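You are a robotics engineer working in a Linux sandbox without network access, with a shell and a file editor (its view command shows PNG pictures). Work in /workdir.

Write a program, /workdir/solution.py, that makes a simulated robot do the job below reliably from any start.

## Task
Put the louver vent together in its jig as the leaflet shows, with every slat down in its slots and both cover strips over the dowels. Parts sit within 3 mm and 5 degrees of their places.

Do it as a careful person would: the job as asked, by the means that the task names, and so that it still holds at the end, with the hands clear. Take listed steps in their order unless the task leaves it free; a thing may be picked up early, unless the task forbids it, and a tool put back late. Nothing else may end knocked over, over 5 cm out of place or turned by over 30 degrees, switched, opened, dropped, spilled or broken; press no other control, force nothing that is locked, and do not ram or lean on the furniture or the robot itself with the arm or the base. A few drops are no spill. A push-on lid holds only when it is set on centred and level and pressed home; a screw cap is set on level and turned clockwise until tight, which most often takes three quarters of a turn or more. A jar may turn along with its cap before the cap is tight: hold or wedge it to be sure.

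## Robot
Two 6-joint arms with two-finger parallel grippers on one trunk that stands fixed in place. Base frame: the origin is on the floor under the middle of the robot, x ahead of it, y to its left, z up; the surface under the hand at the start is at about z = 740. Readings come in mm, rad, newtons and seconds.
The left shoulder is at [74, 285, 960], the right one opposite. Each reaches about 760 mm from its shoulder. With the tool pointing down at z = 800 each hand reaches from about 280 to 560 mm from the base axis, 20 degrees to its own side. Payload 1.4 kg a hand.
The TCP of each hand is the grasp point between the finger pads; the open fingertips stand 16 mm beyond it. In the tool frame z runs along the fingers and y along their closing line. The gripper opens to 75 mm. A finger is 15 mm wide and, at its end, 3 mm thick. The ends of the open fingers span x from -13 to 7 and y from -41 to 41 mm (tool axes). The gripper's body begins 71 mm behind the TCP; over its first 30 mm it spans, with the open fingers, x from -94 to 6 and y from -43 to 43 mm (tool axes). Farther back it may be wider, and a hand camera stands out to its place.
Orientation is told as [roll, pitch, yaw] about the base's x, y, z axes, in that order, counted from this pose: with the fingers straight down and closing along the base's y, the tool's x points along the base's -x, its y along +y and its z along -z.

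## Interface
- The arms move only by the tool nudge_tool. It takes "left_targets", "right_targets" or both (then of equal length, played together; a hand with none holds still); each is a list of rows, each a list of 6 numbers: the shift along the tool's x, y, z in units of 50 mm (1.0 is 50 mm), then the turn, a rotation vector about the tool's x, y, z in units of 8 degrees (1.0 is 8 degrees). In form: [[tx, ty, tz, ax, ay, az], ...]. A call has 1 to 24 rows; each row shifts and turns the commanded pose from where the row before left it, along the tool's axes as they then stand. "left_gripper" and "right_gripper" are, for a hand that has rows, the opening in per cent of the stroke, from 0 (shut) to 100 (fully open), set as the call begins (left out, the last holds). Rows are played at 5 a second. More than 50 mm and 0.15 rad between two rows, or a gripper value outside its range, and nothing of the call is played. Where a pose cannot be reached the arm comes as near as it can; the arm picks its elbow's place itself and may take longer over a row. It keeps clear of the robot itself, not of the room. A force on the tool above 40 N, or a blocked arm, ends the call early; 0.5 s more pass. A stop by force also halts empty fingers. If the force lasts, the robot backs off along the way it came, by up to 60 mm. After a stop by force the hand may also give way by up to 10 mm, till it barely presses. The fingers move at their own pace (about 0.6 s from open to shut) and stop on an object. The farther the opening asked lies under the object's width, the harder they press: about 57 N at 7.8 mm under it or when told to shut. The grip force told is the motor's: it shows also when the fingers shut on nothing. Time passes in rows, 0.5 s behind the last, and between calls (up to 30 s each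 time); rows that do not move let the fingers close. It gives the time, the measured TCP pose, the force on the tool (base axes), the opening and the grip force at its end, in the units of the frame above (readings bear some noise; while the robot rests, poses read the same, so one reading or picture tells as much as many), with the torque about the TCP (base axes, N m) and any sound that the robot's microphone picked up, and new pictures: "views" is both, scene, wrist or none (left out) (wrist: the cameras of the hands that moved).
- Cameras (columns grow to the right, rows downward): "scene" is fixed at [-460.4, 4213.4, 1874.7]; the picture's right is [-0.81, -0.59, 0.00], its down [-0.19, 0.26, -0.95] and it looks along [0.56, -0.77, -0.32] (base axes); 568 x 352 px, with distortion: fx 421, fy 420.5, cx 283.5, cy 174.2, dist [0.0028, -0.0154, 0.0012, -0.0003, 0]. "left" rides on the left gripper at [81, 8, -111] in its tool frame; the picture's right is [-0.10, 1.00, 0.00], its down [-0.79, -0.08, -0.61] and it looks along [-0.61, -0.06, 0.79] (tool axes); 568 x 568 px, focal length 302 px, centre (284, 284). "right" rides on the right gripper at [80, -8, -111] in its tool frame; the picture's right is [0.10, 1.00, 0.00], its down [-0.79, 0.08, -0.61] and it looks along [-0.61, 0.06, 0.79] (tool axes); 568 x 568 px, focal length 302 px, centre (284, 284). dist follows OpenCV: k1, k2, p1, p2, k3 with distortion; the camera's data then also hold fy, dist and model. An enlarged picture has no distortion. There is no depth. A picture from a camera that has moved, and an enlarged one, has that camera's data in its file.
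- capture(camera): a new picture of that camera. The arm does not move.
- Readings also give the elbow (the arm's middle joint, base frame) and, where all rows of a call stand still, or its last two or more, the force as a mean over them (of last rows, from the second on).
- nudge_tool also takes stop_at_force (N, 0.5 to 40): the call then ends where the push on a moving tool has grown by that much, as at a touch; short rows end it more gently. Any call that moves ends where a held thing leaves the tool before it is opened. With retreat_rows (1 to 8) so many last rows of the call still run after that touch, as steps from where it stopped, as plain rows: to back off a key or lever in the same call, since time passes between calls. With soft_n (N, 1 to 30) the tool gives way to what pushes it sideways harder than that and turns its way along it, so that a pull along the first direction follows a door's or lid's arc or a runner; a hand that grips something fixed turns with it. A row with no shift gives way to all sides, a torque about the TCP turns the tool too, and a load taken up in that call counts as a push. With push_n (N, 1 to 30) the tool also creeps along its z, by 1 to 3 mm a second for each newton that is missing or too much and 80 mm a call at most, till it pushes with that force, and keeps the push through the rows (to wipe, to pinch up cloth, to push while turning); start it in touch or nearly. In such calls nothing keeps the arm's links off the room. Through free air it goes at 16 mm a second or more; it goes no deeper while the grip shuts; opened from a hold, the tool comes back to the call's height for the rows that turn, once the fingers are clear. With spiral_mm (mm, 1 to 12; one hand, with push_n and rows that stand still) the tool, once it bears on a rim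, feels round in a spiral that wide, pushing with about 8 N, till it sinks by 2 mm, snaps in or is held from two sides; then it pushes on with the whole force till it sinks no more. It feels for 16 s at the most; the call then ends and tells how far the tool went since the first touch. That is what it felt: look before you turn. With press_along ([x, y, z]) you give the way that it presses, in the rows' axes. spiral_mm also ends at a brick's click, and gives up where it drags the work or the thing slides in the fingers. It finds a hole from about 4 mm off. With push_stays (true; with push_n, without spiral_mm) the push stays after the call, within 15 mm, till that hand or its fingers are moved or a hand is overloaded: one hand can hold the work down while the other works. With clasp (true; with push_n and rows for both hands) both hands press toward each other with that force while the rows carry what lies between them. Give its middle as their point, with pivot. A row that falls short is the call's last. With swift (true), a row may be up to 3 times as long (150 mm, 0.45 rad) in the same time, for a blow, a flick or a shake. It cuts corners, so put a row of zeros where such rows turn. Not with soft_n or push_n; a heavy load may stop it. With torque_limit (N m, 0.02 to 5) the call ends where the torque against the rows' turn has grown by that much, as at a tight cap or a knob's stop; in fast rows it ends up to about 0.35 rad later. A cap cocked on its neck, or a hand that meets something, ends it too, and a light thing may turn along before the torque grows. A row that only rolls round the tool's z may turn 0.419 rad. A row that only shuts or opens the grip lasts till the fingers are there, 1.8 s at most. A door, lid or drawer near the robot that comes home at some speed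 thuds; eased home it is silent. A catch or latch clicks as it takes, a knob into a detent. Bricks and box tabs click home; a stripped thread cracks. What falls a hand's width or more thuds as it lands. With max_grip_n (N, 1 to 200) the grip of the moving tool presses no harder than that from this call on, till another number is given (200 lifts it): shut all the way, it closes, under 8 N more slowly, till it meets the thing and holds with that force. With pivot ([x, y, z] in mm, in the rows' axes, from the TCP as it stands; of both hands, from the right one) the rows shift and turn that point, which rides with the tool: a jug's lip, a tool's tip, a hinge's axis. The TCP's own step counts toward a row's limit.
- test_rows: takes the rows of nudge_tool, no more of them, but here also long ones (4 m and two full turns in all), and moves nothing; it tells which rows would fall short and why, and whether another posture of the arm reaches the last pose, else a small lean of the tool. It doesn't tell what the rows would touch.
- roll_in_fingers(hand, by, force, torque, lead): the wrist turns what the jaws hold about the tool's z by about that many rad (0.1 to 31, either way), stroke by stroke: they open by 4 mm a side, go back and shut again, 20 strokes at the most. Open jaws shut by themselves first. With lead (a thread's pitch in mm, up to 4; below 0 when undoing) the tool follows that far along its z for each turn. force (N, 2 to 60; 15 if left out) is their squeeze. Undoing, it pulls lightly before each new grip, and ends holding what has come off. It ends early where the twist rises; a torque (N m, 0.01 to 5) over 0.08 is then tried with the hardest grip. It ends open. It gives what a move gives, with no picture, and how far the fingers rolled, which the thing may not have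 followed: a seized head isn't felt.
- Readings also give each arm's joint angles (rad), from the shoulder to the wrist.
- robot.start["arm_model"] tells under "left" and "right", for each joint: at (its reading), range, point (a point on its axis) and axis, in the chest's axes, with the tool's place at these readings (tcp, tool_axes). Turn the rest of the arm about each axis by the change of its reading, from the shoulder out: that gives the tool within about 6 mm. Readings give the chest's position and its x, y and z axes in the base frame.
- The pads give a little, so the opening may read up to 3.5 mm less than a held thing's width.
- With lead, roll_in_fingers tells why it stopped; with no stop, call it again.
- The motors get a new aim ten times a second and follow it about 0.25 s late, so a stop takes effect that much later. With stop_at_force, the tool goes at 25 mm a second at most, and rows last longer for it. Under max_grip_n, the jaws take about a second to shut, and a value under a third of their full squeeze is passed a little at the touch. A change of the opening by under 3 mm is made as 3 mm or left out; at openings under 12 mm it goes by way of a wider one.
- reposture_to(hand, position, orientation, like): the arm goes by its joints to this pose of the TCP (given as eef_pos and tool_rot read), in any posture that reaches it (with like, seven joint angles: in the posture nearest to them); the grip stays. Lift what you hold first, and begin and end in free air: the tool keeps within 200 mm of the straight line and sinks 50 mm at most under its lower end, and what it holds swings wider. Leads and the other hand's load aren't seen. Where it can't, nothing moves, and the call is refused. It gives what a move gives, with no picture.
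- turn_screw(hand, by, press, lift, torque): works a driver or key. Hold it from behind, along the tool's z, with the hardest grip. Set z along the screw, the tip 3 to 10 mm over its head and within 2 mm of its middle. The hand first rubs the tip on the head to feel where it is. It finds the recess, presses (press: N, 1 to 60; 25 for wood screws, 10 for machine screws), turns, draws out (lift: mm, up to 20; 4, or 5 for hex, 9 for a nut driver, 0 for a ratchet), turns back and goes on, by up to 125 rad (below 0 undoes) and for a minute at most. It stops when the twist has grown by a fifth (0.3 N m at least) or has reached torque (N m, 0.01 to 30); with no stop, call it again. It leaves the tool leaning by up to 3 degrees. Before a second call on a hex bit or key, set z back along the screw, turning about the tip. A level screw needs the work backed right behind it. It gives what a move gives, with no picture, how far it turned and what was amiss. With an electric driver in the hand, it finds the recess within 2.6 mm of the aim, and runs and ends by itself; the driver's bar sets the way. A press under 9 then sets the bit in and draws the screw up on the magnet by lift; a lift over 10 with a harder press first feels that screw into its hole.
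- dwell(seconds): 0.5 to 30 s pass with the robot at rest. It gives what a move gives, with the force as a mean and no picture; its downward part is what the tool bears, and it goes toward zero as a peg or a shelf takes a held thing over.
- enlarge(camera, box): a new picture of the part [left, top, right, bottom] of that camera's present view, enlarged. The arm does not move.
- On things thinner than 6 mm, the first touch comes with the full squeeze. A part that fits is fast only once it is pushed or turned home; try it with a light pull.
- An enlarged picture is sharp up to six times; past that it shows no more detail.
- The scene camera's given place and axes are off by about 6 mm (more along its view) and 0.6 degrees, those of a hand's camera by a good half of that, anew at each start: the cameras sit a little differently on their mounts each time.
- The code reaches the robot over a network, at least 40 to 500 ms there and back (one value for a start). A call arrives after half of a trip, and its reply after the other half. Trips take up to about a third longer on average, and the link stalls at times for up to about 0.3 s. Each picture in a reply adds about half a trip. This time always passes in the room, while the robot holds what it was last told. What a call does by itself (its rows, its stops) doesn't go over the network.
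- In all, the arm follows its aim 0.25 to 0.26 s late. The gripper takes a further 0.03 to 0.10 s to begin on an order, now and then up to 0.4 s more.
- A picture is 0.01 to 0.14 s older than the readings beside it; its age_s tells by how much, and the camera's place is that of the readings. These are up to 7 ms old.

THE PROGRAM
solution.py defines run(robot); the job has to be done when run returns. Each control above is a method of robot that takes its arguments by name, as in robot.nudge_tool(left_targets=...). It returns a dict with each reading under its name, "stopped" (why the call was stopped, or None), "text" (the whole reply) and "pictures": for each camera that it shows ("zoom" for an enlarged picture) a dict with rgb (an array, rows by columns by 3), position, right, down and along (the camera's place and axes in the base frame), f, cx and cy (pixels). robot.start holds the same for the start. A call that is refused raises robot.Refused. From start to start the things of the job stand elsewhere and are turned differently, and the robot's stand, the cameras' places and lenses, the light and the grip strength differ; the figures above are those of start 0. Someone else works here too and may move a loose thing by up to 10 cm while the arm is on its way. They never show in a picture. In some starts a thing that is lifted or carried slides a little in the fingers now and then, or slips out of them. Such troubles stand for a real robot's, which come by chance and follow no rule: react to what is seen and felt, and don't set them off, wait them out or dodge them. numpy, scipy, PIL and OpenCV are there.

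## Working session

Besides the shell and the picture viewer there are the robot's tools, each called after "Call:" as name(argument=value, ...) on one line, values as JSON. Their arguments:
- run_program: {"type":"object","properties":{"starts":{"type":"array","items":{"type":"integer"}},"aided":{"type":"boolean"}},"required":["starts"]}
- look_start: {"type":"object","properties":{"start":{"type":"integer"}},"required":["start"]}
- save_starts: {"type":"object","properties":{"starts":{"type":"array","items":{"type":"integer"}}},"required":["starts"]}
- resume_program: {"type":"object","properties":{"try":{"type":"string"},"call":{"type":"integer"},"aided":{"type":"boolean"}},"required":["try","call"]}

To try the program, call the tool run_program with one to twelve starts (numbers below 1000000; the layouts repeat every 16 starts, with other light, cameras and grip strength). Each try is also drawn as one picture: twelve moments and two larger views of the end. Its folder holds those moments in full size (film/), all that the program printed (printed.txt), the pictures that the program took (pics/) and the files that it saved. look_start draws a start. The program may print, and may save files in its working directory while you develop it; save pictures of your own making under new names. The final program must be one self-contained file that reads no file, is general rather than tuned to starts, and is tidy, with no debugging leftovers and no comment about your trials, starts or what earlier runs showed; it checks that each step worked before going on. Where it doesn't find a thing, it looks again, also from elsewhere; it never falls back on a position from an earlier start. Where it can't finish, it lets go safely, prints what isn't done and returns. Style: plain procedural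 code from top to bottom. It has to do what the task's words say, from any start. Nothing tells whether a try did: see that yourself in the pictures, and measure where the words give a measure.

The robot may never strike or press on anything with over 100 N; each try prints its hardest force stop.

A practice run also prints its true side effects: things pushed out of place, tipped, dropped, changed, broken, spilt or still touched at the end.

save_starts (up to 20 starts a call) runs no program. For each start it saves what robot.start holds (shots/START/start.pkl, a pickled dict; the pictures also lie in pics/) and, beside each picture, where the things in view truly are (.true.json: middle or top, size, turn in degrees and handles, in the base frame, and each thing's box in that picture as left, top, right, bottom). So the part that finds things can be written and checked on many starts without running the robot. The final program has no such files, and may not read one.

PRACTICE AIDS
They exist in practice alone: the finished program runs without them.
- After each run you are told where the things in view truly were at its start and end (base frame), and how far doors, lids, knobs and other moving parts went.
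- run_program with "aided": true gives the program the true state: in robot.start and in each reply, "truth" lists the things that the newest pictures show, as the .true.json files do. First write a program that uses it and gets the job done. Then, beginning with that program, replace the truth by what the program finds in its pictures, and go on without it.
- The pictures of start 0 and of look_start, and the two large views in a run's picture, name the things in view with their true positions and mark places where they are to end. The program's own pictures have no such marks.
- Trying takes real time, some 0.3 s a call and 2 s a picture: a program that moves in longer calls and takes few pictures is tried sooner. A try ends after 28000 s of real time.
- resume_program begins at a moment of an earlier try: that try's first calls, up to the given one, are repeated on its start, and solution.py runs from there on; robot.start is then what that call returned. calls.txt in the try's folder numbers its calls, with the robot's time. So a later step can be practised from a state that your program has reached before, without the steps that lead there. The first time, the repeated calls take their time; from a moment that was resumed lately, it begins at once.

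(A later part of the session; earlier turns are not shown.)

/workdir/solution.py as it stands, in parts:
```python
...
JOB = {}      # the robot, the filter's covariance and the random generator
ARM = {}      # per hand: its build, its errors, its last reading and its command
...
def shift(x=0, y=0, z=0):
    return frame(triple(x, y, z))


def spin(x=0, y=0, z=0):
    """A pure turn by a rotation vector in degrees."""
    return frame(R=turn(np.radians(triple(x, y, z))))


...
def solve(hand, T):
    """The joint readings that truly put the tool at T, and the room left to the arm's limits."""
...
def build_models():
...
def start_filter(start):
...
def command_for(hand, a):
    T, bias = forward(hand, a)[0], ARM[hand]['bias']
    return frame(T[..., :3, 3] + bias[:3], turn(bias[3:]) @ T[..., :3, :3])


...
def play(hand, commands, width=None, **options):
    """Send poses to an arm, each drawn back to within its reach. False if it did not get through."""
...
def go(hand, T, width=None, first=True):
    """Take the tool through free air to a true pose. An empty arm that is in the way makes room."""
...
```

```bash
cd /workdir; cat runs/009_start14/trace.txt | cut -c1-200; wc -l src/*
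```

```text
[41]   find ['comb'] True [('comb', [292.0, -241.0, 750.0], 86)] v 3 15
[41]   find ['near stile', 'far stile'] True [('far stile', [387.0, 378.0, 759.0], -1)] v 3 15
[41]   find ['near stile'] True [('near stile', [356.0, 309.0, 759.0], -4)] v 3 15
[41]   find ['strip 1'] True [('strip 1', [373.0, 443.0, 746.0], 179)] v 3 15
[41]   find ['strip 2'] True [('strip 2', [417.0, 540.0, 746.0], 13)] v 3 15
[41]   find ['rail 1'] True [('rail 1', [453.0, -302.0, 759.0], 89)] v 3 15
[41]   find ['rail 2'] True [('rail 2', [630.0, -264.0, 759.0], 62)] v 3 15
[41]   find ['block'] True [('block', [296.0, -388.0, 751.0], 177)] v 3 15
[41]   find ['leaflet'] True [('leaflet', [704.0, 109.0, 872.0], 79)] v 3 15
[42] SEAT 0 far stile t=61 cpu=11
[42] LEG far stile left cost 0.0 tip [-0.7  0.  -3. ] z [0.0, 0.0, -1.0] open 58 askew 0 lift 0.0 rel 54
[45]   refit far stile True v [16] moved [ 0.2 -0.2  0.1  0.   0.1 -0. ] tally [89, 106, 8, 17]
[49]   settle l 4 [ 1.2 -1.  -0.7  0.3  0.4  0. ]
[51]   grip l 0 -> 37.4 57.7N
[56]   settle l 4 [ 2.3 -0.3  1.3  0.1  0.1 -0.2]
[58]   refit far stile True v [17] moved [ 0.3  0.   0.8 -0.1 -0.  -0.1] tally [44, 53, 0, 0]
[58] LEG far stile left cost 0.0 tip [-1.  -0.  -3.8] z [-0.0, 0.0, -1.0] lift 0.0 rel 53
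[68]   refit far stile True v [19, 20] moved [-0.2 -0.1  0.1 -0.2 -0.1 -0. ] tally [128, 180, 25, 39] [46, 53, 0, 0]
[71]   settle l 3 [ 0.2  0.1  0.5  0.1 -0.   0.1]
[74]   off [-0.3  0.8  0.3 -0.3  0.7  0.3]
[74]   off [-0.3  0.8  0.3 -0.3  0.7  0.3]
[77]   refit far stile True v [22] moved [ 0.1  0.   0.   0.1 -0.3 -0.1] tally [126, 170, 28, 38]
[77]   off [-0.3  1.3 -0.5 -0.3  0.4  1.1]
[78]   grip l 53 -> 53.5 0.0N
[84]   refit far stile True v [24, 25] moved [-0.1  0.6 -0.3  0.3  0.  -0.1] tally [161, 208, 30, 37] [84, 107, 11, 17]
[84]   off [-0.1  0.8 -0.3 -0.1  0.4 -0.4]
[84] SEAT 1 near stile t=143 cpu=13
[84] LEG near stile left cost 0.0 tip [-0.7  0.  -3. ] z [0.0, 0.0, -1.0] open 58 askew 0 lift 0.0 rel 54
[87]   refit near stile True v [26] moved [-0.5  0.   0.3 -0.   0.  -0. ] tally [77, 101, 10, 17]
[91]   settle l 4 [ 1.6 -0.5  2.   0.2  0.3 -0.1]
[93]   grip l 0 -> 37.4 58.0N
[98]   refit near stile True v [27] moved [ 0.   0.  -1.7 -0.2 -0.1 -0.1] tally [42, 52, 0, 0]
[98] LEG near stile left cost 0.0 tip [-0.7 -0.  -1.3] z [-0.0, 0.0, -1.0] lift 0.0 rel 53
[106]   settle l 4 [ 1.1 -0.4 -1.8 -0.   0.   0.2]
[112]   refit near stile False v [28, 29] moved [0. 0. 0. 0. 0. 0.] tally [44, 110, 9, 36] [43, 52, 0, 0]
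[112] SETBACK in put_in : the near stile was not seen in the hand
[112] LEG near stile left cost 0.0 tip [-0.7 -0.  -1.3] z [-0.0, 0.0, -1.0] lift 0.0 rel 53
[115] SETBACK in choose_view : there is no free view
[115] LEG near stile left cost 0.0 tip [-0.7 -0.  -1.3] z [-0.0, 0.0, -1.0] lift 0.0 rel 53
[120]   settle l 4 [ 0.9  1.2 -0.4  0.  -0.1 -0.1]
[120] SETBACK in choose_view : there is no free view
[120] LEG near stile left cost 0.0 tip [-0.7 -0.  -1.3] z [-0.0, 0.0, -1.0] lift 0.0 rel 53
[123] SETBACK in choose_view : there is no free view
[123] LEG near stile left cost 0.0 tip [-0.7 -0.  -1.3] z [-0.0, 0.0, -1.0] lift 0.0 rel 53
[128]   settle l 4 [-0.1 -0.1 -1.2  0.1  0.  -0.1]
[128] SETBACK in choose_view : there is no free view
[128] LEG near stile left cost 0.0 tip [-0.7 -0.  -1.3] z [-0.0, 0.0, -1.0] lift 0.0 rel 53
[130] SETBACK in choose_view : there is no free view
[130] LEG near stile left cost 0.0 tip [-0.7 -0.  -1.3] z [-0.0, 0.0, -1.0] lift 0.0 rel 53
[132] SETBACK in choose_view : there is no free view
[132] LEG near stile left cost 0.0 tip [-0.7 -0.  -1.3] z [-0.0, 0.0, -1.0] lift 0.0 rel 53
[137]   settle l 4 [ 1.9 -0.2 -0.4  0.2  0.1  0. ]
[144]   refit near stile True v [31, 32] moved [-0.1  0.1  0.1  0.4  0.   0.1] tally [91, 107, 13, 23] [43, 52, 0, 0]
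[148]   off [-0.3  0.3 -1.8 -0.3 -0.7 -0.4]
[148]   off [-0.3  0.3 -1.8 -0.3 -0.7 -0.4]
[151]   refit near stile True v [34] moved [ 0.2  0.   0.4  0.2  0.1 -0.2] tally [84, 100, 14, 21]
[151]   off [-0.6  0.2 -0.8 -0.6  0.4 -0.1]
[152]   grip l 53 -> 53.5 0.1N
[158]   refit near stile True v [36, 37] moved [ 0.3 -0.5 -0.4  0.2  0.   0. ] tally [164, 203, 16, 21] [91, 112, 11, 15]
[158]   off [-0.3  0.6 -0.4 -0.3  0.5 -0.5]
[158] SEAT 2 left rail t=317 cpu=17
[158] LEG rail 2 right cost 3.5 tip [-15.9   0.    1.9] z [0.71, 0.0, -0.71] open 58 askew 0 lift 1.0 rel 54
[163]   refit rail 2 True v [39] moved [-0.   0.5 -0.5 -0.  -0.  -0.1] tally [56, 60, 0, 0]
[167]   settle r 4 [-3.7 -0.8 -1.9  0.2 -0.1 -0.2]
[169]   grip r 0 -> 37.4 57.7N
[174]   settle r 4 [-0.8  0.7  0.  -0.   0.2  0. ]
[176]   refit rail 2 True v [40] moved [ 2.  -0.1  4.   0.  -0.3 -0.6] tally [38, 56, 4, 7]
[176] LEG rail 2 right cost 1.6 tip [-17.9  -0.1  -1.9] z [0.7, 0.01, -0.71] lift 1.0 rel 53
[177] SETBACK in go : there is no free way
[177] LEG rail 2 right cost 1.6 tip [-17.9  -0.1  -1.9] z [0.7, 0.01, -0.71] lift 1.0 rel 53
[177] SETBACK in go : there is no free way
[177] LEG rail 2 right cost 1.6 tip [-17.9  -0.1  -1.9] z [0.7, 0.01, -0.71] lift 1.0 rel 53
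[177] SETBACK in go : there is no free way
[177] LEG rail 2 right cost 1.6 tip [-17.9  -0.1  -1.9] z [0.7, 0.01, -0.71] lift 1.0 rel 53
[177] SETBACK in go : there is no free way
[177] LEG rail 2 right cost 1.6 tip [-17.9  -0.1  -1.9] z [0.7, 0.01, -0.71] lift 1.0 rel 53
[177] SETBACK in go : there is no free way
[177] LEG rail 2 right cost 1.6 tip [-17.9  -0.1  -1.9] z [0.7, 0.01, -0.71] lift 1.0 rel 53
[177] SETBACK in go : there is no free way
[177] LEG rail 2 right cost 1.6 tip [-17.9  -0.1  -1.9] z [0.7, 0.01, -0.71] lift 1.0 rel 53
[177] SETBACK in go : there is no free way
[177] LEG rail 2 right cost 1.6 tip [-17.9  -0.1  -1.9] z [0.7, 0.01, -0.71] lift 1.0 rel 53
[177] SETBACK in go : there is no free way
[180] END 2 t=396 cpu=31
  191 src/a_head.py
  167 src/b_models.py
  144 src/c_filter.py
  486 src/d_vision.py
  222 src/e_motion.py
  132 src/f_views.py
  213 src/g_grasps.py
  282 src/h_job.py
 1837 total
```

```bash
cd /workdir; cat > tools/vs.py <<'E'
import sys,cv2,numpy as np,glob
run=glob.glob(f'/workdir/runs/{sys.argv[1]}')[0];cols=int(sys.argv[2]);size=int(sys.argv[3]);ims=[]
for k in sys.argv[4:]:
    im=cv2.imread(f'{run}/v{int(k):03d}.jpg');im=cv2.resize(im,(size,size),interpolation=cv2.INTER_AREA)
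    cv2.putText(im,k,(5,22),0,.7,(0,255,255),2);ims.append(im)
ims+=[0*ims[0]]*(-len(ims)%cols)
cv2.imwrite('/workdir/view/a.jpg',np.vstack([np.hstack(ims[i:i+cols]) for i in range(0,len(ims),cols)]),[1,88])
E
python3 tools/vs.py 009_start14 3 520 19 20 28 31 39 40
```

```text
(no output)
```

View /workdir/view/a.jpg

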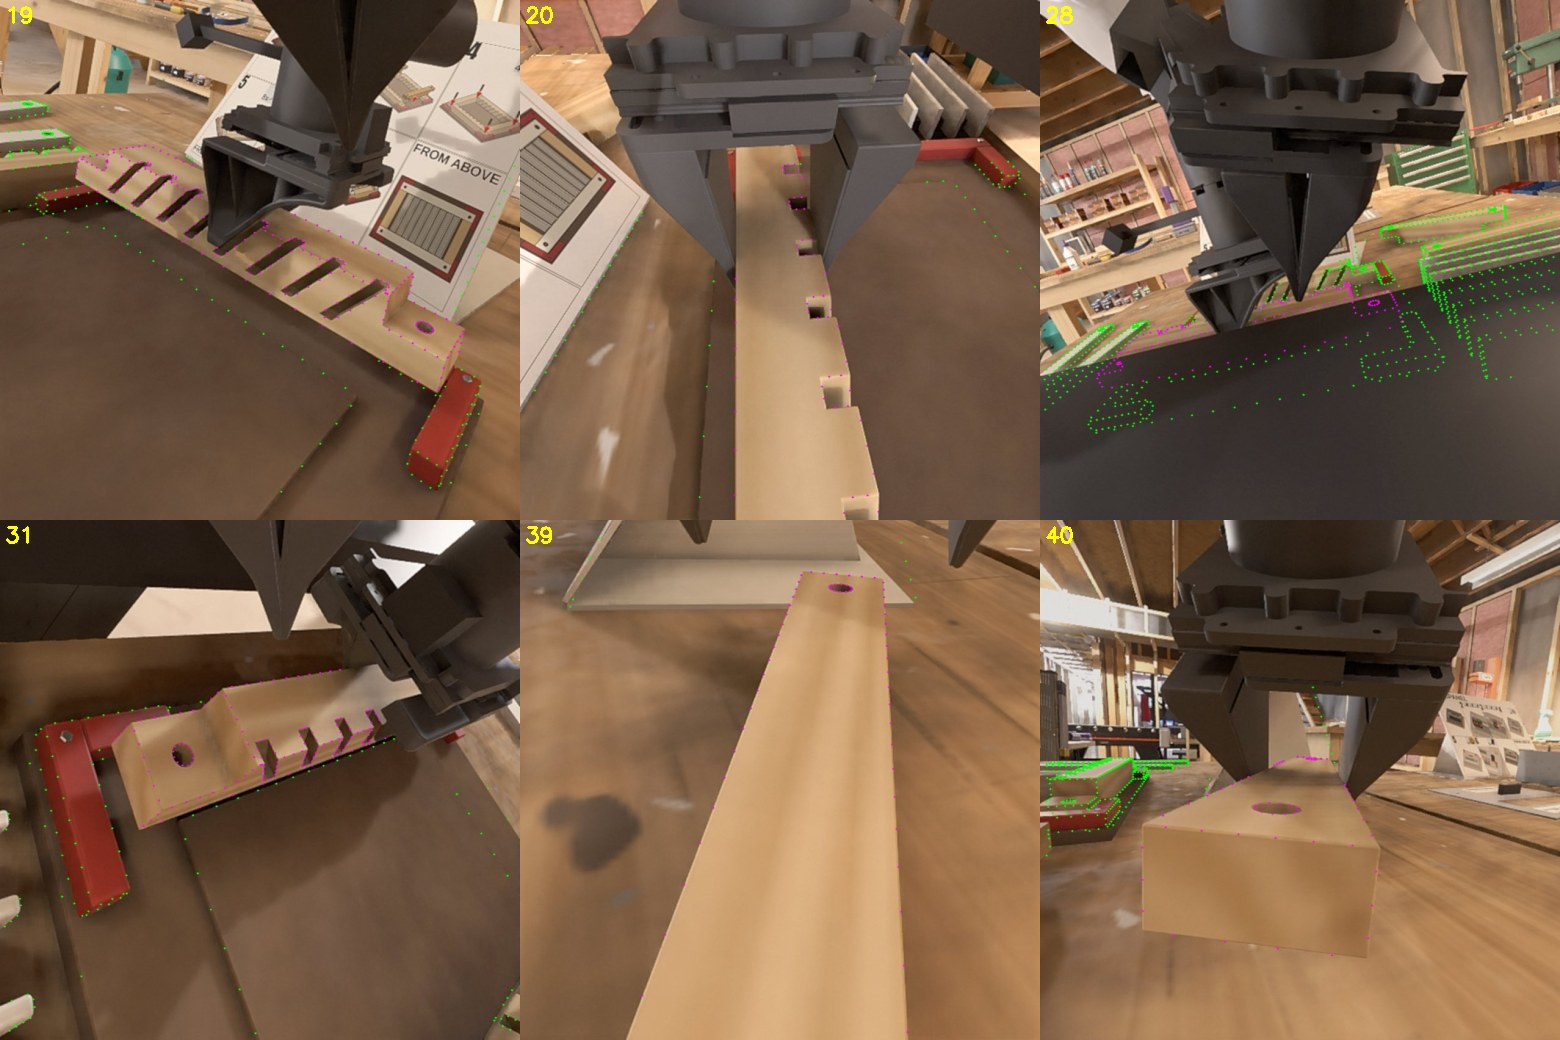

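```bash
cd /workdir; cat src/*.py > solution.py; cat >> solution.py <<'E'
import pickle
def run(robot):
    JOB.update(robot=robot, seated=[]);build_models();start_filter(robot.start);out=[]
    for hand,T in (('right',shift(330,-250,860)@spin(y=180)),('right',shift(500,-150,850)@spin(y=160)),('left',shift(420,200,850)@spin(z=-70)@spin(y=180))):
        go(hand,T);a0=solve(hand,T)[0]
        def do(tag,ds):
            play(hand,command_for(hand,a0+np.radians(np.array(ds,float))));out.append((hand,tag,a0,ARM[hand]['angles'],JOB['reply'][hand+'_joint angles'],ARM[hand]['read'],command_for(hand,a0)))
        pat=np.array([1,1,-1,1,1,1.])
        for s in (1,-1):
            do('slow',[s*pat*x for x in (1,2,2.5,2.5,2,1.6,1.2,.9,.6,.3,0)])
        for s in (1,-1):
            do('fast',[s*pat*x for x in (1.5,2.5,2.5,2.5,0)])
        for s in (1,-1):
            do('pre',[s*pat*x for x in (1.5,2.5,2.5,1.5,.7,0)]+[pat*np.array([.6,1,1.3,1,.9,.9])*(1-k/12)*(-1)**k for k in range(12)]+[0*pat])
        for s in (1,-1):
            do('pre2',[s*pat*x for x in (1.5,2.5,2.5,1.5,.7,0)]+[pat*np.array([.6,1,1.3,1,.9,.9])*(1-k/16)*(-1)**(k//2) for k in range(16)]+[0*pat])
        pickle.dump(out,open('out.pkl','wb'))
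E
```

```text
(no output)
```

Call:
run_program(starts=[14,8])

```text
start 14: the program ran to its end; ended at 95 s after 27 calls; force stops 0; side effects: none; picture: runs/010_start14/film.png
truly, at the start (base frame, mm): slotted stile middle [361.0, 310.0, 759.0], turned -4.0 degrees; short rail middle [458.0, -300.0, 759.0], turned -91.0 degrees; cover strip middle [377.0, 443.0, 746.0], turned -1.0 degrees; slotted stile middle [390.0, 379.0, 759.0], turned -1.0 degrees; short rail middle [635.0, -261.0, 759.0], turned -118.0 degrees; cover strip middle [421.0, 541.0, 746.0], turned -167.0 degrees; louver slat middle [200.0, -233.0, 766.0], turned 178.0 degrees; louver slat middle [228.0, -235.0, 766.0], turned 176.0 degrees; louver slat middle [256.0, -237.0, 766.0], turned 176.0 degrees; louver slat middle [284.0, -239.0, 766.0], turned 178.0 degrees; louver slat middle [312.0, -241.0, 766.0], turned 178.0 degrees; louver slat middle [340.0, -243.0, 766.0], turned 176.0 degrees; louver slat middle [368.0, -245.0, 766.0], turned 178.0 degrees; louver slat middle [396.0, -247.0, 766.0], turned 178.0 degrees; dowel middle [235.0, -383.0, 774.0], turned -93.0 degrees; dowel middle [280.0, -385.0, 774.0], turned -93.0 degrees
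truly, at the end (base frame, mm): slotted stile middle [361.0, 310.0, 759.0], turned -4.0 degrees; short rail middle [458.0, -300.0, 759.0], turned -91.0 degrees; cover strip middle [377.0, 443.0, 746.0], turned -1.0 degrees; slotted stile middle [390.0, 379.0, 759.0], turned -1.0 degrees; short rail middle [635.0, -261.0, 759.0], turned -118.0 degrees; louver slat middle [200.0, -233.0, 766.0], turned 178.0 degrees; louver slat middle [228.0, -235.0, 766.0], turned 176.0 degrees; louver slat middle [256.0, -237.0, 766.0], turned 176.0 degrees; louver slat middle [284.0, -239.0, 766.0], turned 178.0 degrees; louver slat middle [312.0, -241.0, 766.0], turned 178.0 degrees; louver slat middle [340.0, -243.0, 766.0], turned 176.0 degrees; louver slat middle [368.0, -245.0, 766.0], turned 178.0 degrees; louver slat middle [396.0, -247.0, 766.0], turned 178.0 degrees; slat comb middle [298.0, -240.0, 750.0], turned -94.0 degrees; louver leaflet middle [706.0, 112.0, 873.0], turned -101.0 degrees; dowel block middle [303.0, -386.0, 751.0], turned -93.0 degrees

start 8: the program ran to its end; ended at 105 s after 27 calls; force stops 0; side effects: none; picture: runs/010_start8/film.png
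truly, at the start (base frame, mm): slotted stile middle [526.0, 78.0, 759.0], turned -89.0 degrees; short rail middle [491.0, -271.0, 759.0], turned -95.0 degrees; cover strip middle [424.0, 434.0, 746.0], turned 0.0 degrees; slotted stile middle [366.0, 341.0, 759.0], turned -8.0 degrees; short rail middle [664.0, -325.0, 759.0], turned 46.0 degrees; cover strip middle [424.0, 551.0, 746.0], turned -20.0 degrees; louver slat middle [197.0, -249.0, 766.0], turned 90.0 degrees; louver slat middle [225.0, -248.0, 766.0], turned 90.0 degrees; louver slat middle [253.0, -246.0, 766.0], turned 90.0 degrees; louver slat middle [281.0, -245.0, 766.0], turned 90.0 degrees; louver slat middle [309.0, -244.0, 766.0], turned 90.0 degrees; louver slat middle [337.0, -242.0, 766.0], turned 90.0 degrees; louver slat middle [365.0, -241.0, 766.0], turned 90.0 degrees; louver slat middle [393.0, -239.0, 766.0], turned 90.0 degrees; dowel middle [257.0, -383.0, 774.0], turned -110.0 degrees; dowel middle [299.0, -399.0, 774.0], turned -110.0 degrees
truly, at the end (base frame, mm): slotted stile middle [526.0, 78.0, 759.0], turned -89.0 degrees; short rail middle [491.0, -271.0, 759.0], turned -95.0 degrees; cover strip middle [424.0, 434.0, 746.0], turned 0.0 degrees; slotted stile middle [366.0, 341.0, 759.0], turned -8.0 degrees; short rail middle [664.0, -325.0, 759.0], turned 46.0 degrees; cover strip middle [424.0, 551.0, 746.0], turned -20.0 degrees; louver slat middle [197.0, -249.0, 766.0], turned 90.0 degrees; louver slat middle [225.0, -248.0, 766.0], turned 90.0 degrees; louver slat middle [253.0, -246.0, 766.0], turned 90.0 degrees; louver slat middle [281.0, -245.0, 766.0], turned 90.0 degrees; louver slat middle [309.0, -244.0, 766.0], turned 90.0 degrees; louver slat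 middle [337.0, -242.0, 766.0], turned 90.0 degrees; louver slat middle [365.0, -241.0, 766.0], turned 90.0 degrees; louver slat middle [393.0, -239.0, 766.0], turned 90.0 degrees; slat comb middle [295.0, -244.0, 750.0], turned -87.0 degrees; louver leaflet middle [671.0, 83.0, 873.0], turned -88.0 degrees
```

```bash
cd /workdir; cat > /tmp/t.py <<'E'
exec(open('/workdir/tools/dev.py').read())
for f in sorted(glob.glob('runs/010*/out.pkl')):
    o=pickle.load(open(f,'rb'))
    for p,q in zip(o[::2],o[1::2]):
        j=np.degrees(np.array(p[4])-q[4])[[0,1,3,4,5,6]]/2
        print(p[0][0],p[1],'half diff',j,'mm',(p[5]-q[5])[:3,3].round(1)/2,'mean',((p[5]+q[5])/2-p[6])[:3,3].round(1))
E
python3 /tmp/t.py
```

```text
r slow half diff [ 0.11  0.4  -0.32  0.2  -0.26  0.23] mm [-0.15  1.2  -0.55] mean [-1.  -0.4  0. ]
r fast half diff [ 0.    0.29 -0.26  0.2  -0.06  0.  ] mm [ 0.05 -0.05 -0.45] mean [-1.4 -1.2 -0.2]
r pre half diff [ 0.09  0.    0.11 -0.11  0.    0.09] mm [-0.25  0.25 -0.45] mean [ 0.1 -0.4 -0.7]
r pre2 half diff [-0.09  0.06  0.06 -0.06 -0.14 -0.14] mm [-0.15 -0.4  -0.35] mean [-0.1 -1.1 -0.9]
r slow half diff [ 0.2   0.4  -0.09  0.11 -0.14  0.14] mm [-1.    1.6  -2.65] mean [-0.3 -0.8 -1.5]
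r fast half diff [ 0.26  0.2   0.32 -0.17 -0.11  0.11] mm [-1.95  1.75 -2.65] mean [-0.1 -0.2 -1.1]
r pre half diff [-0.11 -0.11  0.46 -0.26  0.    0.  ] mm [-0.9  -0.95 -1.25] mean [-0.6 -1.2 -0.7]
r pre2 half diff [ 0.06 -0.17  0.06  0.    0.14  0.03] mm [0.1  0.1  1.05] mean [-1.4 -1.3 -0.8]
l slow half diff [-0.11  0.26 -0.06  0.32  0.34 -0.09] mm [-0.8   1.95 -1.2 ] mean [0.3 0.7 0.3]
l fast half diff [-0.14  0.26  0.14 -0.2   0.11 -0.26] mm [-0.1  1.3 -2.5] mean [ 0.6 -0.3  1.6]
l pre half diff [0.   0.06 0.   0.   0.   0.  ] mm [ 0.  -0.1 -0.1] mean [-0.3  0.8 -0.1]
l pre2 half diff [ 0.03  0.06 -0.09  0.14  0.   -0.11] mm [ 0.   -0.35  0.2 ] mean [-0.   0.6  0.1]
r slow half diff [ 0.06  0.14 -0.09  0.06 -0.14  0.17] mm [ 0.    0.95 -0.2 ] mean [-0.   0.1 -0.7]
r fast half diff [ 0.    0.17 -0.14  0.17 -0.17  0.  ] mm [ 0.15  0.65 -0.25] mean [0.8 1.2 1.2]
r pre half diff [-0.06  0.03 -0.2   0.14  0.    0.11] mm [ 0.4  -0.15  0.2 ] mean [-0.4 -0.3 -1.2]
r pre2 half diff [ 0.    0.   -0.09  0.    0.17 -0.06] mm [ 0.4  -0.45  0.05] mean [-0.  -0.1 -0.5]
r slow half diff [ 0.26  0.6  -0.23  0.11 -0.14  0.09] mm [-0.65  2.25 -3.35] mean [-0.6 -0.9 -0.9]
r fast half diff [ 0.11  0.29  0.26 -0.11 -0.2   0.06] mm [-2.05  0.7  -3.75] mean [-1.8  0.7  0.6]
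r pre half diff [ 0.   -0.11  0.26 -0.17  0.06  0.  ] mm [-0.5  -0.3  -0.35] mean [-0.4 -1.  -1.2]
r pre2 half diff [ 0.03  0.23 -0.14  0.2   0.2   0.03] mm [-0.55  0.1  -1.15] mean [-0.9 -0.1 -2.3]
l slow half diff [-0.09  0.11  0.26 -0.2   0.34 -0.09] mm [ 0.1  2.  -1.2] mean [-0.9  0.4  0.7]
l fast half diff [-0.2   0.4  -0.03  0.06  0.09 -0.17] mm [-0.05  1.6  -2.1 ] mean [-1.2 -1.9 -0.8]
l pre half diff [ 0.06 -0.09  0.06 -0.03  0.   -0.09] mm [-0.15 -0.25  0.3 ] mean [-0.3  0.1 -0.3]
l pre2 half diff [-0.11 -0.09  0.26  0.   -0.06 -0.14] mm [-1.    1.   -0.55] mean [ 0.5  0.8 -0.2]
```

```bash
cd /workdir && ls -la . src tools runs && cat src/e_motion.py src/f_views.py
```

```text
.:
total 132
drwxr-xr-x 10 agent agent  4096 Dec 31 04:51 .
drwxr-xr-x 22 root  root   4096 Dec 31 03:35 ..
drwxr-xr-x  2 agent agent  4096 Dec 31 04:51 __pycache__
drwxr-xr-x  2 agent agent  4096 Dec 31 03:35 pics
drwxr-xr-x 28 agent agent  4096 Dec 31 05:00 runs
drwxr-xr-x 18 agent agent  4096 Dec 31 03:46 shots
-rw-r--r--  1 agent agent 87714 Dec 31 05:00 solution.py
drwxr-xr-x  2 agent agent  4096 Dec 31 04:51 src
drwxr-xr-x  3 agent agent  4096 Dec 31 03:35 start0
drwxr-xr-x  2 agent agent  4096 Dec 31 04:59 tools
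drwxr-xr-x  2 agent agent  4096 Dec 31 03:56 view

runs:
total 112
drwxr-xr-x 28 agent agent 4096 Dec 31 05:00 .
drwxr-xr-x 10 agent agent 4096 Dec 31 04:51 ..
drwxr-xr-x  3 agent agent 4096 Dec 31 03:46 002_start1
drwxr-xr-x  4 agent agent 4096 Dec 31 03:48 003_start0
drwxr-xr-x  4 agent agent 4096 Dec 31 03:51 004_start0
drwxr-xr-x  4 agent agent 4096 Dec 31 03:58 005_start0
drwxr-xr-x  4 agent agent 4096 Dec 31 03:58 005_start16
drwxr-xr-x  4 agent agent 4096 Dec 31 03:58 005_start32
drwxr-xr-x  4 agent agent 4096 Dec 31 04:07 006_start16
drwxr-xr-x  4 agent agent 4096 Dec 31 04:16 007_start0
drwxr-xr-x  4 agent agent 4096 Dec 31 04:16 007_start1
drwxr-xr-x  4 agent agent 4096 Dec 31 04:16 007_start2
drwxr-xr-x  4 agent agent 4096 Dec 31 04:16 007_start3
drwxr-xr-x  4 agent agent 4096 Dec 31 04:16 007_start4
drwxr-xr-x  4 agent agent 4096 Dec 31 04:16 007_start5
drwxr-xr-x  4 agent agent 4096 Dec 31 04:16 007_start6
drwxr-xr-x  4 agent agent 4096 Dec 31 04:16 007_start7
drwxr-xr-x  4 agent agent 4096 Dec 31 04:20 008_start10
drwxr-xr-x  4 agent agent 4096 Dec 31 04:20 008_start11
drwxr-xr-x  4 agent agent 4096 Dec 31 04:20 008_start12
drwxr-xr-x  4 agent agent 4096 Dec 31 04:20 008_start13
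drwxr-xr-x  4 agent agent 4096 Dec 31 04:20 008_start14
drwxr-xr-x  4 agent agent 4096 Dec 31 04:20 008_start15
drwxr-xr-x  4 agent agent 4096 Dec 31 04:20 008_start8
drwxr-xr-x  4 agent agent 4096 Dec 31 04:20 008_start9
drwxr-xr-x  4 agent agent 4096 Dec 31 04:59 009_start14
drwxr-xr-x  4 agent agent 4096 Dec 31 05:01 010_start14
drwxr-xr-x  4 agent agent 4096 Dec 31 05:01 010_start8

src:
total 104
drwxr-xr-x  2 agent agent  4096 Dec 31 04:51 .
drwxr-xr-x 10 agent agent  4096 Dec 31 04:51 ..
-rw-r--r--  1 agent agent  7530 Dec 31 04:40 a_head.py
-rw-r--r--  1 agent agent  8074 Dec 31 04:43 b_models.py
-rw-r--r--  1 agent agent  5269 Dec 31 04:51 c_filter.py
-rw-r--r--  1 agent agent 24637 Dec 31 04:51 d_vision.py
-rw-r--r--  1 agent agent 10148 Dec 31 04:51 e_motion.py
-rw-r--r--  1 agent agent  6483 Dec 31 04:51 f_views.py
-rw-r--r--  1 agent agent 12234 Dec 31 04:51 g_grasps.py
-rw-r--r--  1 agent agent 12192 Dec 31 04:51 h_job.py

tools:
total 484
drwxr-xr-x  2 agent agent   4096 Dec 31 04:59 .
drwxr-xr-x 10 agent agent   4096 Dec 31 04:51 ..
-rw-r--r--  1 agent agent    726 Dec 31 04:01 G.json
-rw-r--r--  1 agent agent   1906 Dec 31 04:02 aik.py
-rw-r--r--  1 agent agent    720 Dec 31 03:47 base.py
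-rwxr-xr-x  1 agent agent    247 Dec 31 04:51 build.sh
-rw-r--r--  1 agent agent   2383 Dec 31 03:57 cal1.py
-rw-r--r--  1 agent agent  26001 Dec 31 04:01 cal2.pkl
-rw-r--r--  1 agent agent   4075 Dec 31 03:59 cal2.py
-rw-r--r--  1 agent agent   2428 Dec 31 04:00 cal3.py
-rw-r--r--  1 agent agent   2609 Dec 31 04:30 dev.py
-rw-r--r--  1 agent agent   2246 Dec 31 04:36 fing.py
-rw-r--r--  1 agent agent    986 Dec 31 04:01 jigs.pkl
-rw-r--r--  1 agent agent   1514 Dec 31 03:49 kin.py
-rw-r--r--  1 agent agent    737 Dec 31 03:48 mont.py
-rw-r--r--  1 agent agent   1477 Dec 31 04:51 plans.py
-rw-r--r--  1 agent agent 373934 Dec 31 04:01 poses.pkl
-rw-r--r--  1 agent agent    835 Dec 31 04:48 states.py
-rw-r--r--  1 agent agent   4856 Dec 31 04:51 trace.py
-rw-r--r--  1 agent agent   9232 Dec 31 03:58 vis.py
-rw-r--r--  1 agent agent    468 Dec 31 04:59 vs.py


# ---------------------------------------------------------------- keeping clear
# An arm is a set of balls, rows of centre and radius, and what it holds is a set of points.

PALM_BALLS = np.array([(x, y, -78, 34) for x in (-68, -44, -20) for y in (-30, 30)]
                      + [(-44, 0, -120, 52), (25, 0, -122, 24), (58, 0, -122, 24), (86, 0, -120, 28)], float)
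JOINT_MM = np.array([450, 400, 300, 200, 170, 130])    # about how far each joint moves the hand per rad


def finger_balls(width):
    rows = []
    for z in (14.5, 10, 5, -1, -8, -16, -25, -35, -46):
        back, thick = (np.interp(-z, -FINGER[:, 0], FINGER[:, k]) for k in (1, 2))
        r = max(thick, 3) / 2
        rows += [(x, side * (width / 2 + r), z, r) for x in np.linspace(back + r, FINGER_FRONT - r, 4) for side in (-1, 1)]
    return np.array(rows)


def balls(hand, a, width, load=None):
    """The arm's balls in the room at the joint readings a; load is a kind and its pose in the hand."""
    T, points, axes = true_pose(hand, a)
    own = [finger_balls(width), PALM_BALLS]
    if load:
        edges = MODEL[load[0]]['edges']
        own.append(np.pad(put(load[1], edges[::len(edges) // 90 + 1, :3]), ((0, 0), (0, 1))))
    own = np.vstack(own)
    shoulder, elbow, bend, wrist = (points[..., k, :] for k in (1, 2, 3, 4))
    links = [p + t * (q - p) for p, q in ((shoulder, elbow), (elbow, bend)) for t in np.linspace(0, 1, 5)]
    links += [wrist + t * axes[..., 4, :] for t in (-45, 0, 45)]
    centres = np.concatenate([np.stack(links, -2), put(T, own[:, :3])], -2)
    radii = np.broadcast_to(np.r_[np.full(len(links), 48.0), own[:, 3]], centres.shape[:-1])
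    return np.concatenate([centres, radii[..., None]], -1)


def load_of(hand):
    name = ARM[hand]['holds']
    return (NODE[name]['kind'], NODE[name]['T']) if name else None


def present_balls(hand, loaded=True):
    return balls(hand, ARM[hand]['angles'], ARM[hand]['width'], load_of(hand) if loaded else None)


def obstacles(but=()):
    names = [n for n in things() if n not in but and NODE[n]['parent'] not in HANDS]
    return [(pose(n), NODE[n]['kind']) for n in names] + [(np.eye(4), 'trunk')]


def clearance(arm, bodies, others=None):
    """The least distance of each set of balls from the table, the bodies and the other balls."""
    flat = arm.reshape(-1, 4)
    least = flat[:, 2] - TABLE
    for T, kind in bodies:
        model = MODEL[kind]
        local = (flat[:, :3] - T[:3, 3]) @ T[:3, :3]
        x, y, z = (np.abs(local) - model['half']).T
        near = np.flatnonzero(np.maximum(np.maximum(x, y), z) - flat[:, 3] < 45)
        planes = model['solids'].transpose(1, 0, 2)
        outside = (planes[..., :3] @ local[near].T + planes[..., 3:]).max(0).min(0)
        least[near] = np.minimum(least[near], outside)
    if others is not None:
        near = np.flatnonzero((np.abs(flat[:, :3] - others[:, :3].mean(0)) < np.ptp(others[:, :3], axis=0) + 140).all(1))
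        least[near] = np.minimum(least[near], (cdist(flat[near, :3], others[:, :3]) - others[:, 3]).min(1))
    return (least - flat[:, 3]).reshape(arm.shape[:-1]).min(-1)


def find_path(hand, goal, width, margin=20):
    """Joint readings to pass through on a free way to the goal, or None."""
    start, rng = ARM[hand]['angles'], JOB['rng']
    bodies, others, load = obstacles(), present_balls(OTHER[hand]), load_of(hand)

    def distances(a):
        arms = balls(hand, a, width, load)
        return np.c_[clearance(arms, bodies, others), clearance(arms, []) - 50]

    def spare(a):
        """Near the two ends of the way the arm may be as close to things, and as low, as it is there."""
        from_ends = np.linalg.norm((a[:, None] - (start, goal)) * JOINT_MM, axis=2)
        return (distances(a) - np.minimum((at_ends - 2 + from_ends[..., None] / 6).min(1), margin)).min(1)

    at_ends = distances(np.array([start, goal]))
    nodes = np.array([start, goal])
    for wide in (0, 0.4, 1, 2, 3):
        count = 120 * bool(wide)
        T = true_pose(hand, start + np.clip(rng.uniform(-0.4, 1.4, (count, 1)), 0, 1) * (goal - start))[0]
        T[:, :3, 3] += rng.normal((0, 0, 50), 45, (count, 3)) * (wide, wide, min(wide, 1))
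        a, room = solve(hand, T @ spin(*rng.normal(0, (6, 6, 15), (count, 3)).T * wide))
        a = a[room > 0]
        nodes = np.vstack([nodes, a[spare(a) > 0]]) if len(a) else nodes
        height = np.maximum(true_pose(hand, nodes)[0][:, 2, 3] - TABLE - 100, 0)
        costs = (cdist(nodes * JOINT_MM, nodes * JOINT_MM) + 30) * (1 + (height + height[:, None]) / 400)
        sure = np.zeros(costs.shape, bool)
        for _ in range(80):
            before = dijkstra(costs, indices=1, return_predecessors=True)[1]
            way = [0]
            while way[-1] not in (1, -9999):
                way.append(before[way[-1]])
            if way[-1] != 1:
                break
            for i, j in zip(way, way[1:]):
                steps = int(np.linalg.norm((nodes[i] - nodes[j]) * JOINT_MM) / 18) + 3
                if not sure[i, j] and spare(np.linspace(nodes[i], nodes[j], steps)).min() < 0:
                    costs[i, j] = costs[j, i] = 0
                    break
                sure[i, j] = True
            else:
                return nodes[way]
    return None


# ---------------------------------------------------------------- moving
# The joints are soft and stick. A wobble that dies away leaves them in the middle of their
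# friction, and what then remains between command and reading is kept as the arm's bias.

class Setback(Exception):
    """A step did not work out; the part is looked at and planned for afresh."""


WOBBLE = np.array([(1, 1, 1, 1, -1, 1), (-1, -1, 1, -1, -1, -1), (1, -1, -1, 1, 1, 1), (-1, 1, -1, -1, 1, -1)]) / 3 ** 0.5
WOBBLE_SIZE = spread(1, (0.08, 0.08, 0.2))


def command_for(hand, a):
    T, bias = forward(hand, a)[0], ARM[hand]['bias']
    return frame(T[..., :3, 3] + bias[:3], turn(bias[3:]) @ T[..., :3, :3])


def within_range(hand, a, spare):
    low = ARM[hand]['low'].copy()
    low[2] = 0.1 + spare
    return np.clip(a, low + spare, ARM[hand]['high'] - spare)


def within_reach(hand, T):
    return true_pose(hand, within_range(hand, solve(hand, T)[0], 0.08))[0]


def play(hand, commands, width=None, **options):
    """Send poses to an arm, each drawn back to within its reach. False if it did not get through."""
    arm = ARM[hand]
    commands = forward(hand, within_range(hand, angles(hand, np.array(commands))[0], 0.02))[0]
    if width is not None:
        options[hand + '_gripper'] = float(np.clip(100 * width / STROKE, 0, 100))
    while len(commands):
        rows = []
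        while len(commands) and len(rows) < 24:
            row = untwist(inv(arm['command']) @ commands[0]) / spread(50, 8)
            size = max(np.linalg.norm(row[:3]), np.linalg.norm(row[3:]), 0.98) / 0.98
            rows.append((row / size).tolist())
            arm['command'] = arm['command'] @ twist(row / size * spread(50, 8))
            commands = commands[int(size == 1):]
        reply = JOB['robot'].nudge_tool(**{hand + '_targets': rows}, **options)
        take_reading(reply)
        if reply['stopped'] or 'out of reach' in reply['text']:
            arm['command'] = arm['read']
            return False
    return True


def between(A, B, mm):
    """Poses along the straight way from A to B, at most mm apart at a hand's length from the tool."""
    far, degrees = gap(A, B)
    count = int(max(far, 3 * degrees) / mm) + 1
    return A @ twist(untwist(inv(A) @ B) * np.arange(1, count + 1)[:, None] / count)


def wobble(command, mm, count):
    sizes = mm * np.linspace(1, 0, count)[:, None] ** 1.5
    return command @ twist(WOBBLE[np.arange(count) % 4] * WOBBLE_SIZE * sizes)


def glide(hand, poses, mm=10, shake=0, jiggle=0):
    """Take the tool straight through true poses by mm a row, jiggling on the way and wobbling at the end."""
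    commands = [ARM[hand]['command']]
    for T in poses:
        commands.extend(between(commands[-1], command_for(hand, solve(hand, T)[0]), mm))
    steps = np.array(commands[1:]) @ twist(WOBBLE[np.arange(len(commands) - 1) % 4] * WOBBLE_SIZE * jiggle)
    if not play(hand, [*steps, *wobble(commands[-1], shake, 13 if shake else 1)]):
        raise Setback('the arm was stopped')


def settle(hand, T, shake=6, mm=10):
    """Bring the tool to rest at a true pose in free air."""
    arm = ARM[hand]
    for _ in range(4):
        glide(hand, [T], mm, shake=shake)
        turned = Rotation.from_matrix(arm['command'][:3, :3] @ arm['read'][:3, :3].T).as_rotvec()
        arm['bias'] = np.r_[(arm['command'] - arm['read'])[:3, 3], turned]
        far, degrees = gap(pose(hand), T)
        if far < 0.8 and degrees < 0.3:
            break


def set_grip(hand, width):
    play(hand, [ARM[hand]['command']] * 5, width)


def park_pose(hand):
    return shift(290, 340 if hand == 'left' else -340, 965) @ spin(y=185)


def go(hand, T, width=None, first=True):
    """Take the tool through free air to a true pose. An empty arm that is in the way makes room."""
    arm, other = ARM[hand], OTHER[hand]
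    goal = solve(hand, within_reach(hand, T))[0]
    widest = max(arm['width'], width or 0)
    crowded = clearance(balls(hand, goal, widest, load_of(hand)), [], present_balls(other)) < 30
    can_park = first and not ARM[other]['holds'] and gap(pose(other), park_pose(other))[0] > 30
    way = None if crowded and can_park else find_path(hand, goal, widest)
    if way is None and can_park:
        go(other, park_pose(other), first=False)
        return go(hand, T, width, False)
    if way is None:
        raise Setback('there is no free way')
    along = np.r_[0, np.cumsum(np.linalg.norm(np.diff(way, axis=0) * JOINT_MM, axis=1) + 1e-6)]
    count = int(along[-1] / (20 if arm['holds'] else 28)) + 4
    pace = np.minimum(np.minimum(np.arange(count), np.arange(count)[::-1]) + 1, 4)
    marks = np.cumsum(pace) / pace.sum() * along[-1]
    a = np.array([np.interp(marks, along, column) for column in way.T]).T
    if not play(hand, command_for(hand, np.vstack([a, a[-1:], a[-1:]])), width):
        raise Setback('the arm was stopped')


# ---------------------------------------------------------------- looking

SURVEY = {    # tool positions and their roll, pitch and yaw in degrees; together they show the whole bench
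    'left': [(310, 100, 960, 0, 0, 0), (450, 130, 935, 0, -5, -10), (420, 170, 940, 0, 10, 55),
             (440, 330, 950, 0, 5, -65), (450, 380, 940, 0, 5, 60), (390, 470, 940, 0, 0, 20), (310, 420, 965, 0, 5, 0)],
    'right': [(310, -30, 950, 0, -3, 20), (430, -150, 935, 0, 5, 85), (440, -380, 940, 0, 10, 75),
              (480, -260, 935, 0, -5, 0), (415, -300, 940, 0, 10, -55), (285, -270, 960, 0, 10, 0)]}


def take_view(hand):
    take_reading(JOB['robot'].dwell(seconds=0.5))
    return make_view(hand, JOB['robot'].capture(camera=hand)['pictures'][hand])


def close_view(view, points):
    """The same view enlarged round these points, where that gains much."""
    seen = put(inv(pose(view['hand'] + ' camera')), points)
    pixels, size = project(view, seen[in_picture(view, seen)]), len(view['log'])
    side = max(np.ptp(pixels, axis=0).max() + 50, size / 4) if len(pixels) else size
    if side > 0.6 * size:
        return []
    corner = np.clip((pixels.min(0) + pixels.max(0) - side) / 2, 0, size - side).astype(int)
    reply = JOB['robot'].enlarge(camera=view['hand'], box=[*corner.tolist(), *(corner + int(side)).tolist()])
    return [make_view(view['hand'], reply['pictures']['zoom'])]


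def marks(name, T=None):
    """Some points on the edges of a thing, in the room."""
    edges = MODEL[NODE[name]['kind']]['edges']
    return put(pose(name) if T is None else T, edges[::len(edges) // 40 + 1, :3])


def choose_view(hand, targets, shun=()):
    """The free tool pose from which the camera sees these sets of points best, away from some places."""
    rng, count, mount = JOB['rng'], 12000, NODE[hand + ' camera']['T']
    everything = np.vstack(targets)
    middle = (everything.min(0) + everything.max(0)) / 2
    C = (frame(middle) @ spin(z=rng.uniform(-180, 180, count)) @ spin(x=rng.uniform(115, 180, count))
         @ spin(z=rng.normal(0, 25, count)) @ shift(z=-rng.uniform(170, 520, count))
         @ spin(rng.uniform(-30, 0, count), rng.normal(0, 12, count)))
    a, room = solve(hand, C @ inv(mount))
    a = np.vstack([ARM[hand]['angles'], a[room > 2]])
    T = true_pose(hand, a)[0]
    C, lens = T @ mount, dict(f=302, centre=284, log=range(568), horizon=0.25)
    seen = [put(inv(C), points) for points in targets]
    inside = [in_picture(lens, points, 25) for points in seen]
    score = np.mean([2 * np.log(shown.mean(1) + 0.05) - np.log(np.maximum(np.linalg.norm(points, axis=2).mean(1), 220))
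                     for points, shown in zip(seen, inside)], 0)
    score -= np.linalg.norm((a - a[0]) * JOINT_MM, axis=1) / 5000
    for eye in shun:
        score -= np.exp(-np.linalg.norm(C[:, :3, 3] - eye, axis=1) / 120)
    order = np.argsort(-score)[:400]
    arms = balls(hand, a[order], ARM[hand]['width'])
    order = order[(clearance(arms, obstacles()) > 28) & (clearance(arms, [], present_balls(OTHER[hand])) > 50)][:60]
    if not len(order):
        raise Setback('there is no free view')
    bodies = [(pose(n), NODE[n]['kind'], -1) for n in things() if np.linalg.norm(pose(n)[:3, 3] - middle) < 450]
    bodies += hand_bodies(pose(OTHER[hand]), ARM[OTHER[hand]]['width'])
    cuts = np.cumsum([len(points) for points in targets])[:-1]
    for k in order:
        clear = np.split(~hidden(C[k, :3, 3], everything, bodies + hand_bodies(T[k], 0, True)), cuts)
        score[k] += np.mean([1.5 * np.log((free & shown[k]).mean() + 0.05) for free, shown in zip(clear, inside)])
    return T[order[np.argmax(score[order])]]


def view_of(hand, targets, shun=()):
    go(hand, choose_view(hand, targets, shun), 0)
    return take_view(hand)


def neighbours(name, view):
    """Fit what lies round a thing, which fixes the camera's place. Gives those that are not borne out."""
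    names = [n for n in things() if n not in (name, 'leaflet', 'comb', 'block')]
    tallies = measure_all(view, names)
    return [n for n, tally in tallies.items() if tally[:, 1].sum() > 40 and support(tally) < 0.25]


def survey_views(hand):
    views = []
    for x, y, z, *turns in SURVEY[hand]:
        go(hand, frame((x, y, z), Rotation.from_euler('xyz', turns, degrees=True).as_matrix()) @ spin(y=180), 0)
        views.append(take_view(hand))
    return views


def survey():
    """Look over the whole bench with both hands and find the things."""
    views = {hand: survey_views(hand) for hand in HANDS}
    for hand in HANDS:
        if not any(sight_jig(view) for view in views[hand]):
            raise Setback('the jig was not found')
    views = views['left'] + views['right']
    for view in views:
        measure_all(view)
    list_things()
    stiles = ['near stile', 'far stile']
    for names in (['comb'], stiles, stiles, ['strip 1'], ['strip 2'], ['rail 1'], ['rail 2'], ['block'], ['leaflet']):
        find([name for name in names if not known(name)], views, least=0.35)
    take_reading(JOB['robot'].dwell(seconds=0.5))


def ways_to_lie(name):
    """The turns and the floors in which a thing may have come to rest."""
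    kind = NODE[name]['kind']
    if kind in ('comb', 'block', 'leaflet'):
        return [(np.eye(4), TABLE)]
    rolls = {'slat': [90], 'dowel': [0], 'strip': [0]}.get(kind, [0, 90, 180, 270])
    return [(spin(x=roll), TABLE + floor) for roll in rolls for floor in (0, BOARD + PAD[2], BOARD + 38)]


def search(name):
    """Look for a lost thing round its last place, from several sides, and then all over the bench."""
    last, views, eyes = pose(name)[:3, 3], [], []
    area = triple(*grid(*np.linspace(-1, 1, 5)[None].repeat(2, 0), 0)) * (MODEL[NODE[name]['kind']]['half'][0] / 2 + 90)
    area = area + (*last[:2], TABLE + 70)
    hands = sorted((h for h in HANDS if not ARM[h]['holds']), key=lambda h: np.linalg.norm(ARM[h]['base'] - last))
    for count, least in enumerate((None, 0.6, 0.55, 0.4)):
        if count < 3:
            fresh = [view_of(hands[0], [area], eyes)]
            eyes.append(pose(hands[0] + ' camera')[:3, 3])
        else:
            fresh = [view for hand in hands for view in survey_views(hand)]
        for view in fresh:
            neighbours(name, view)
        views += fresh
        found = least and find([name], views, ways_to_lie(name), least)
        take_reading(fresh[-1]['reply'])
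        if found:
            return
    raise Setback(f'the {name} was not found')
```

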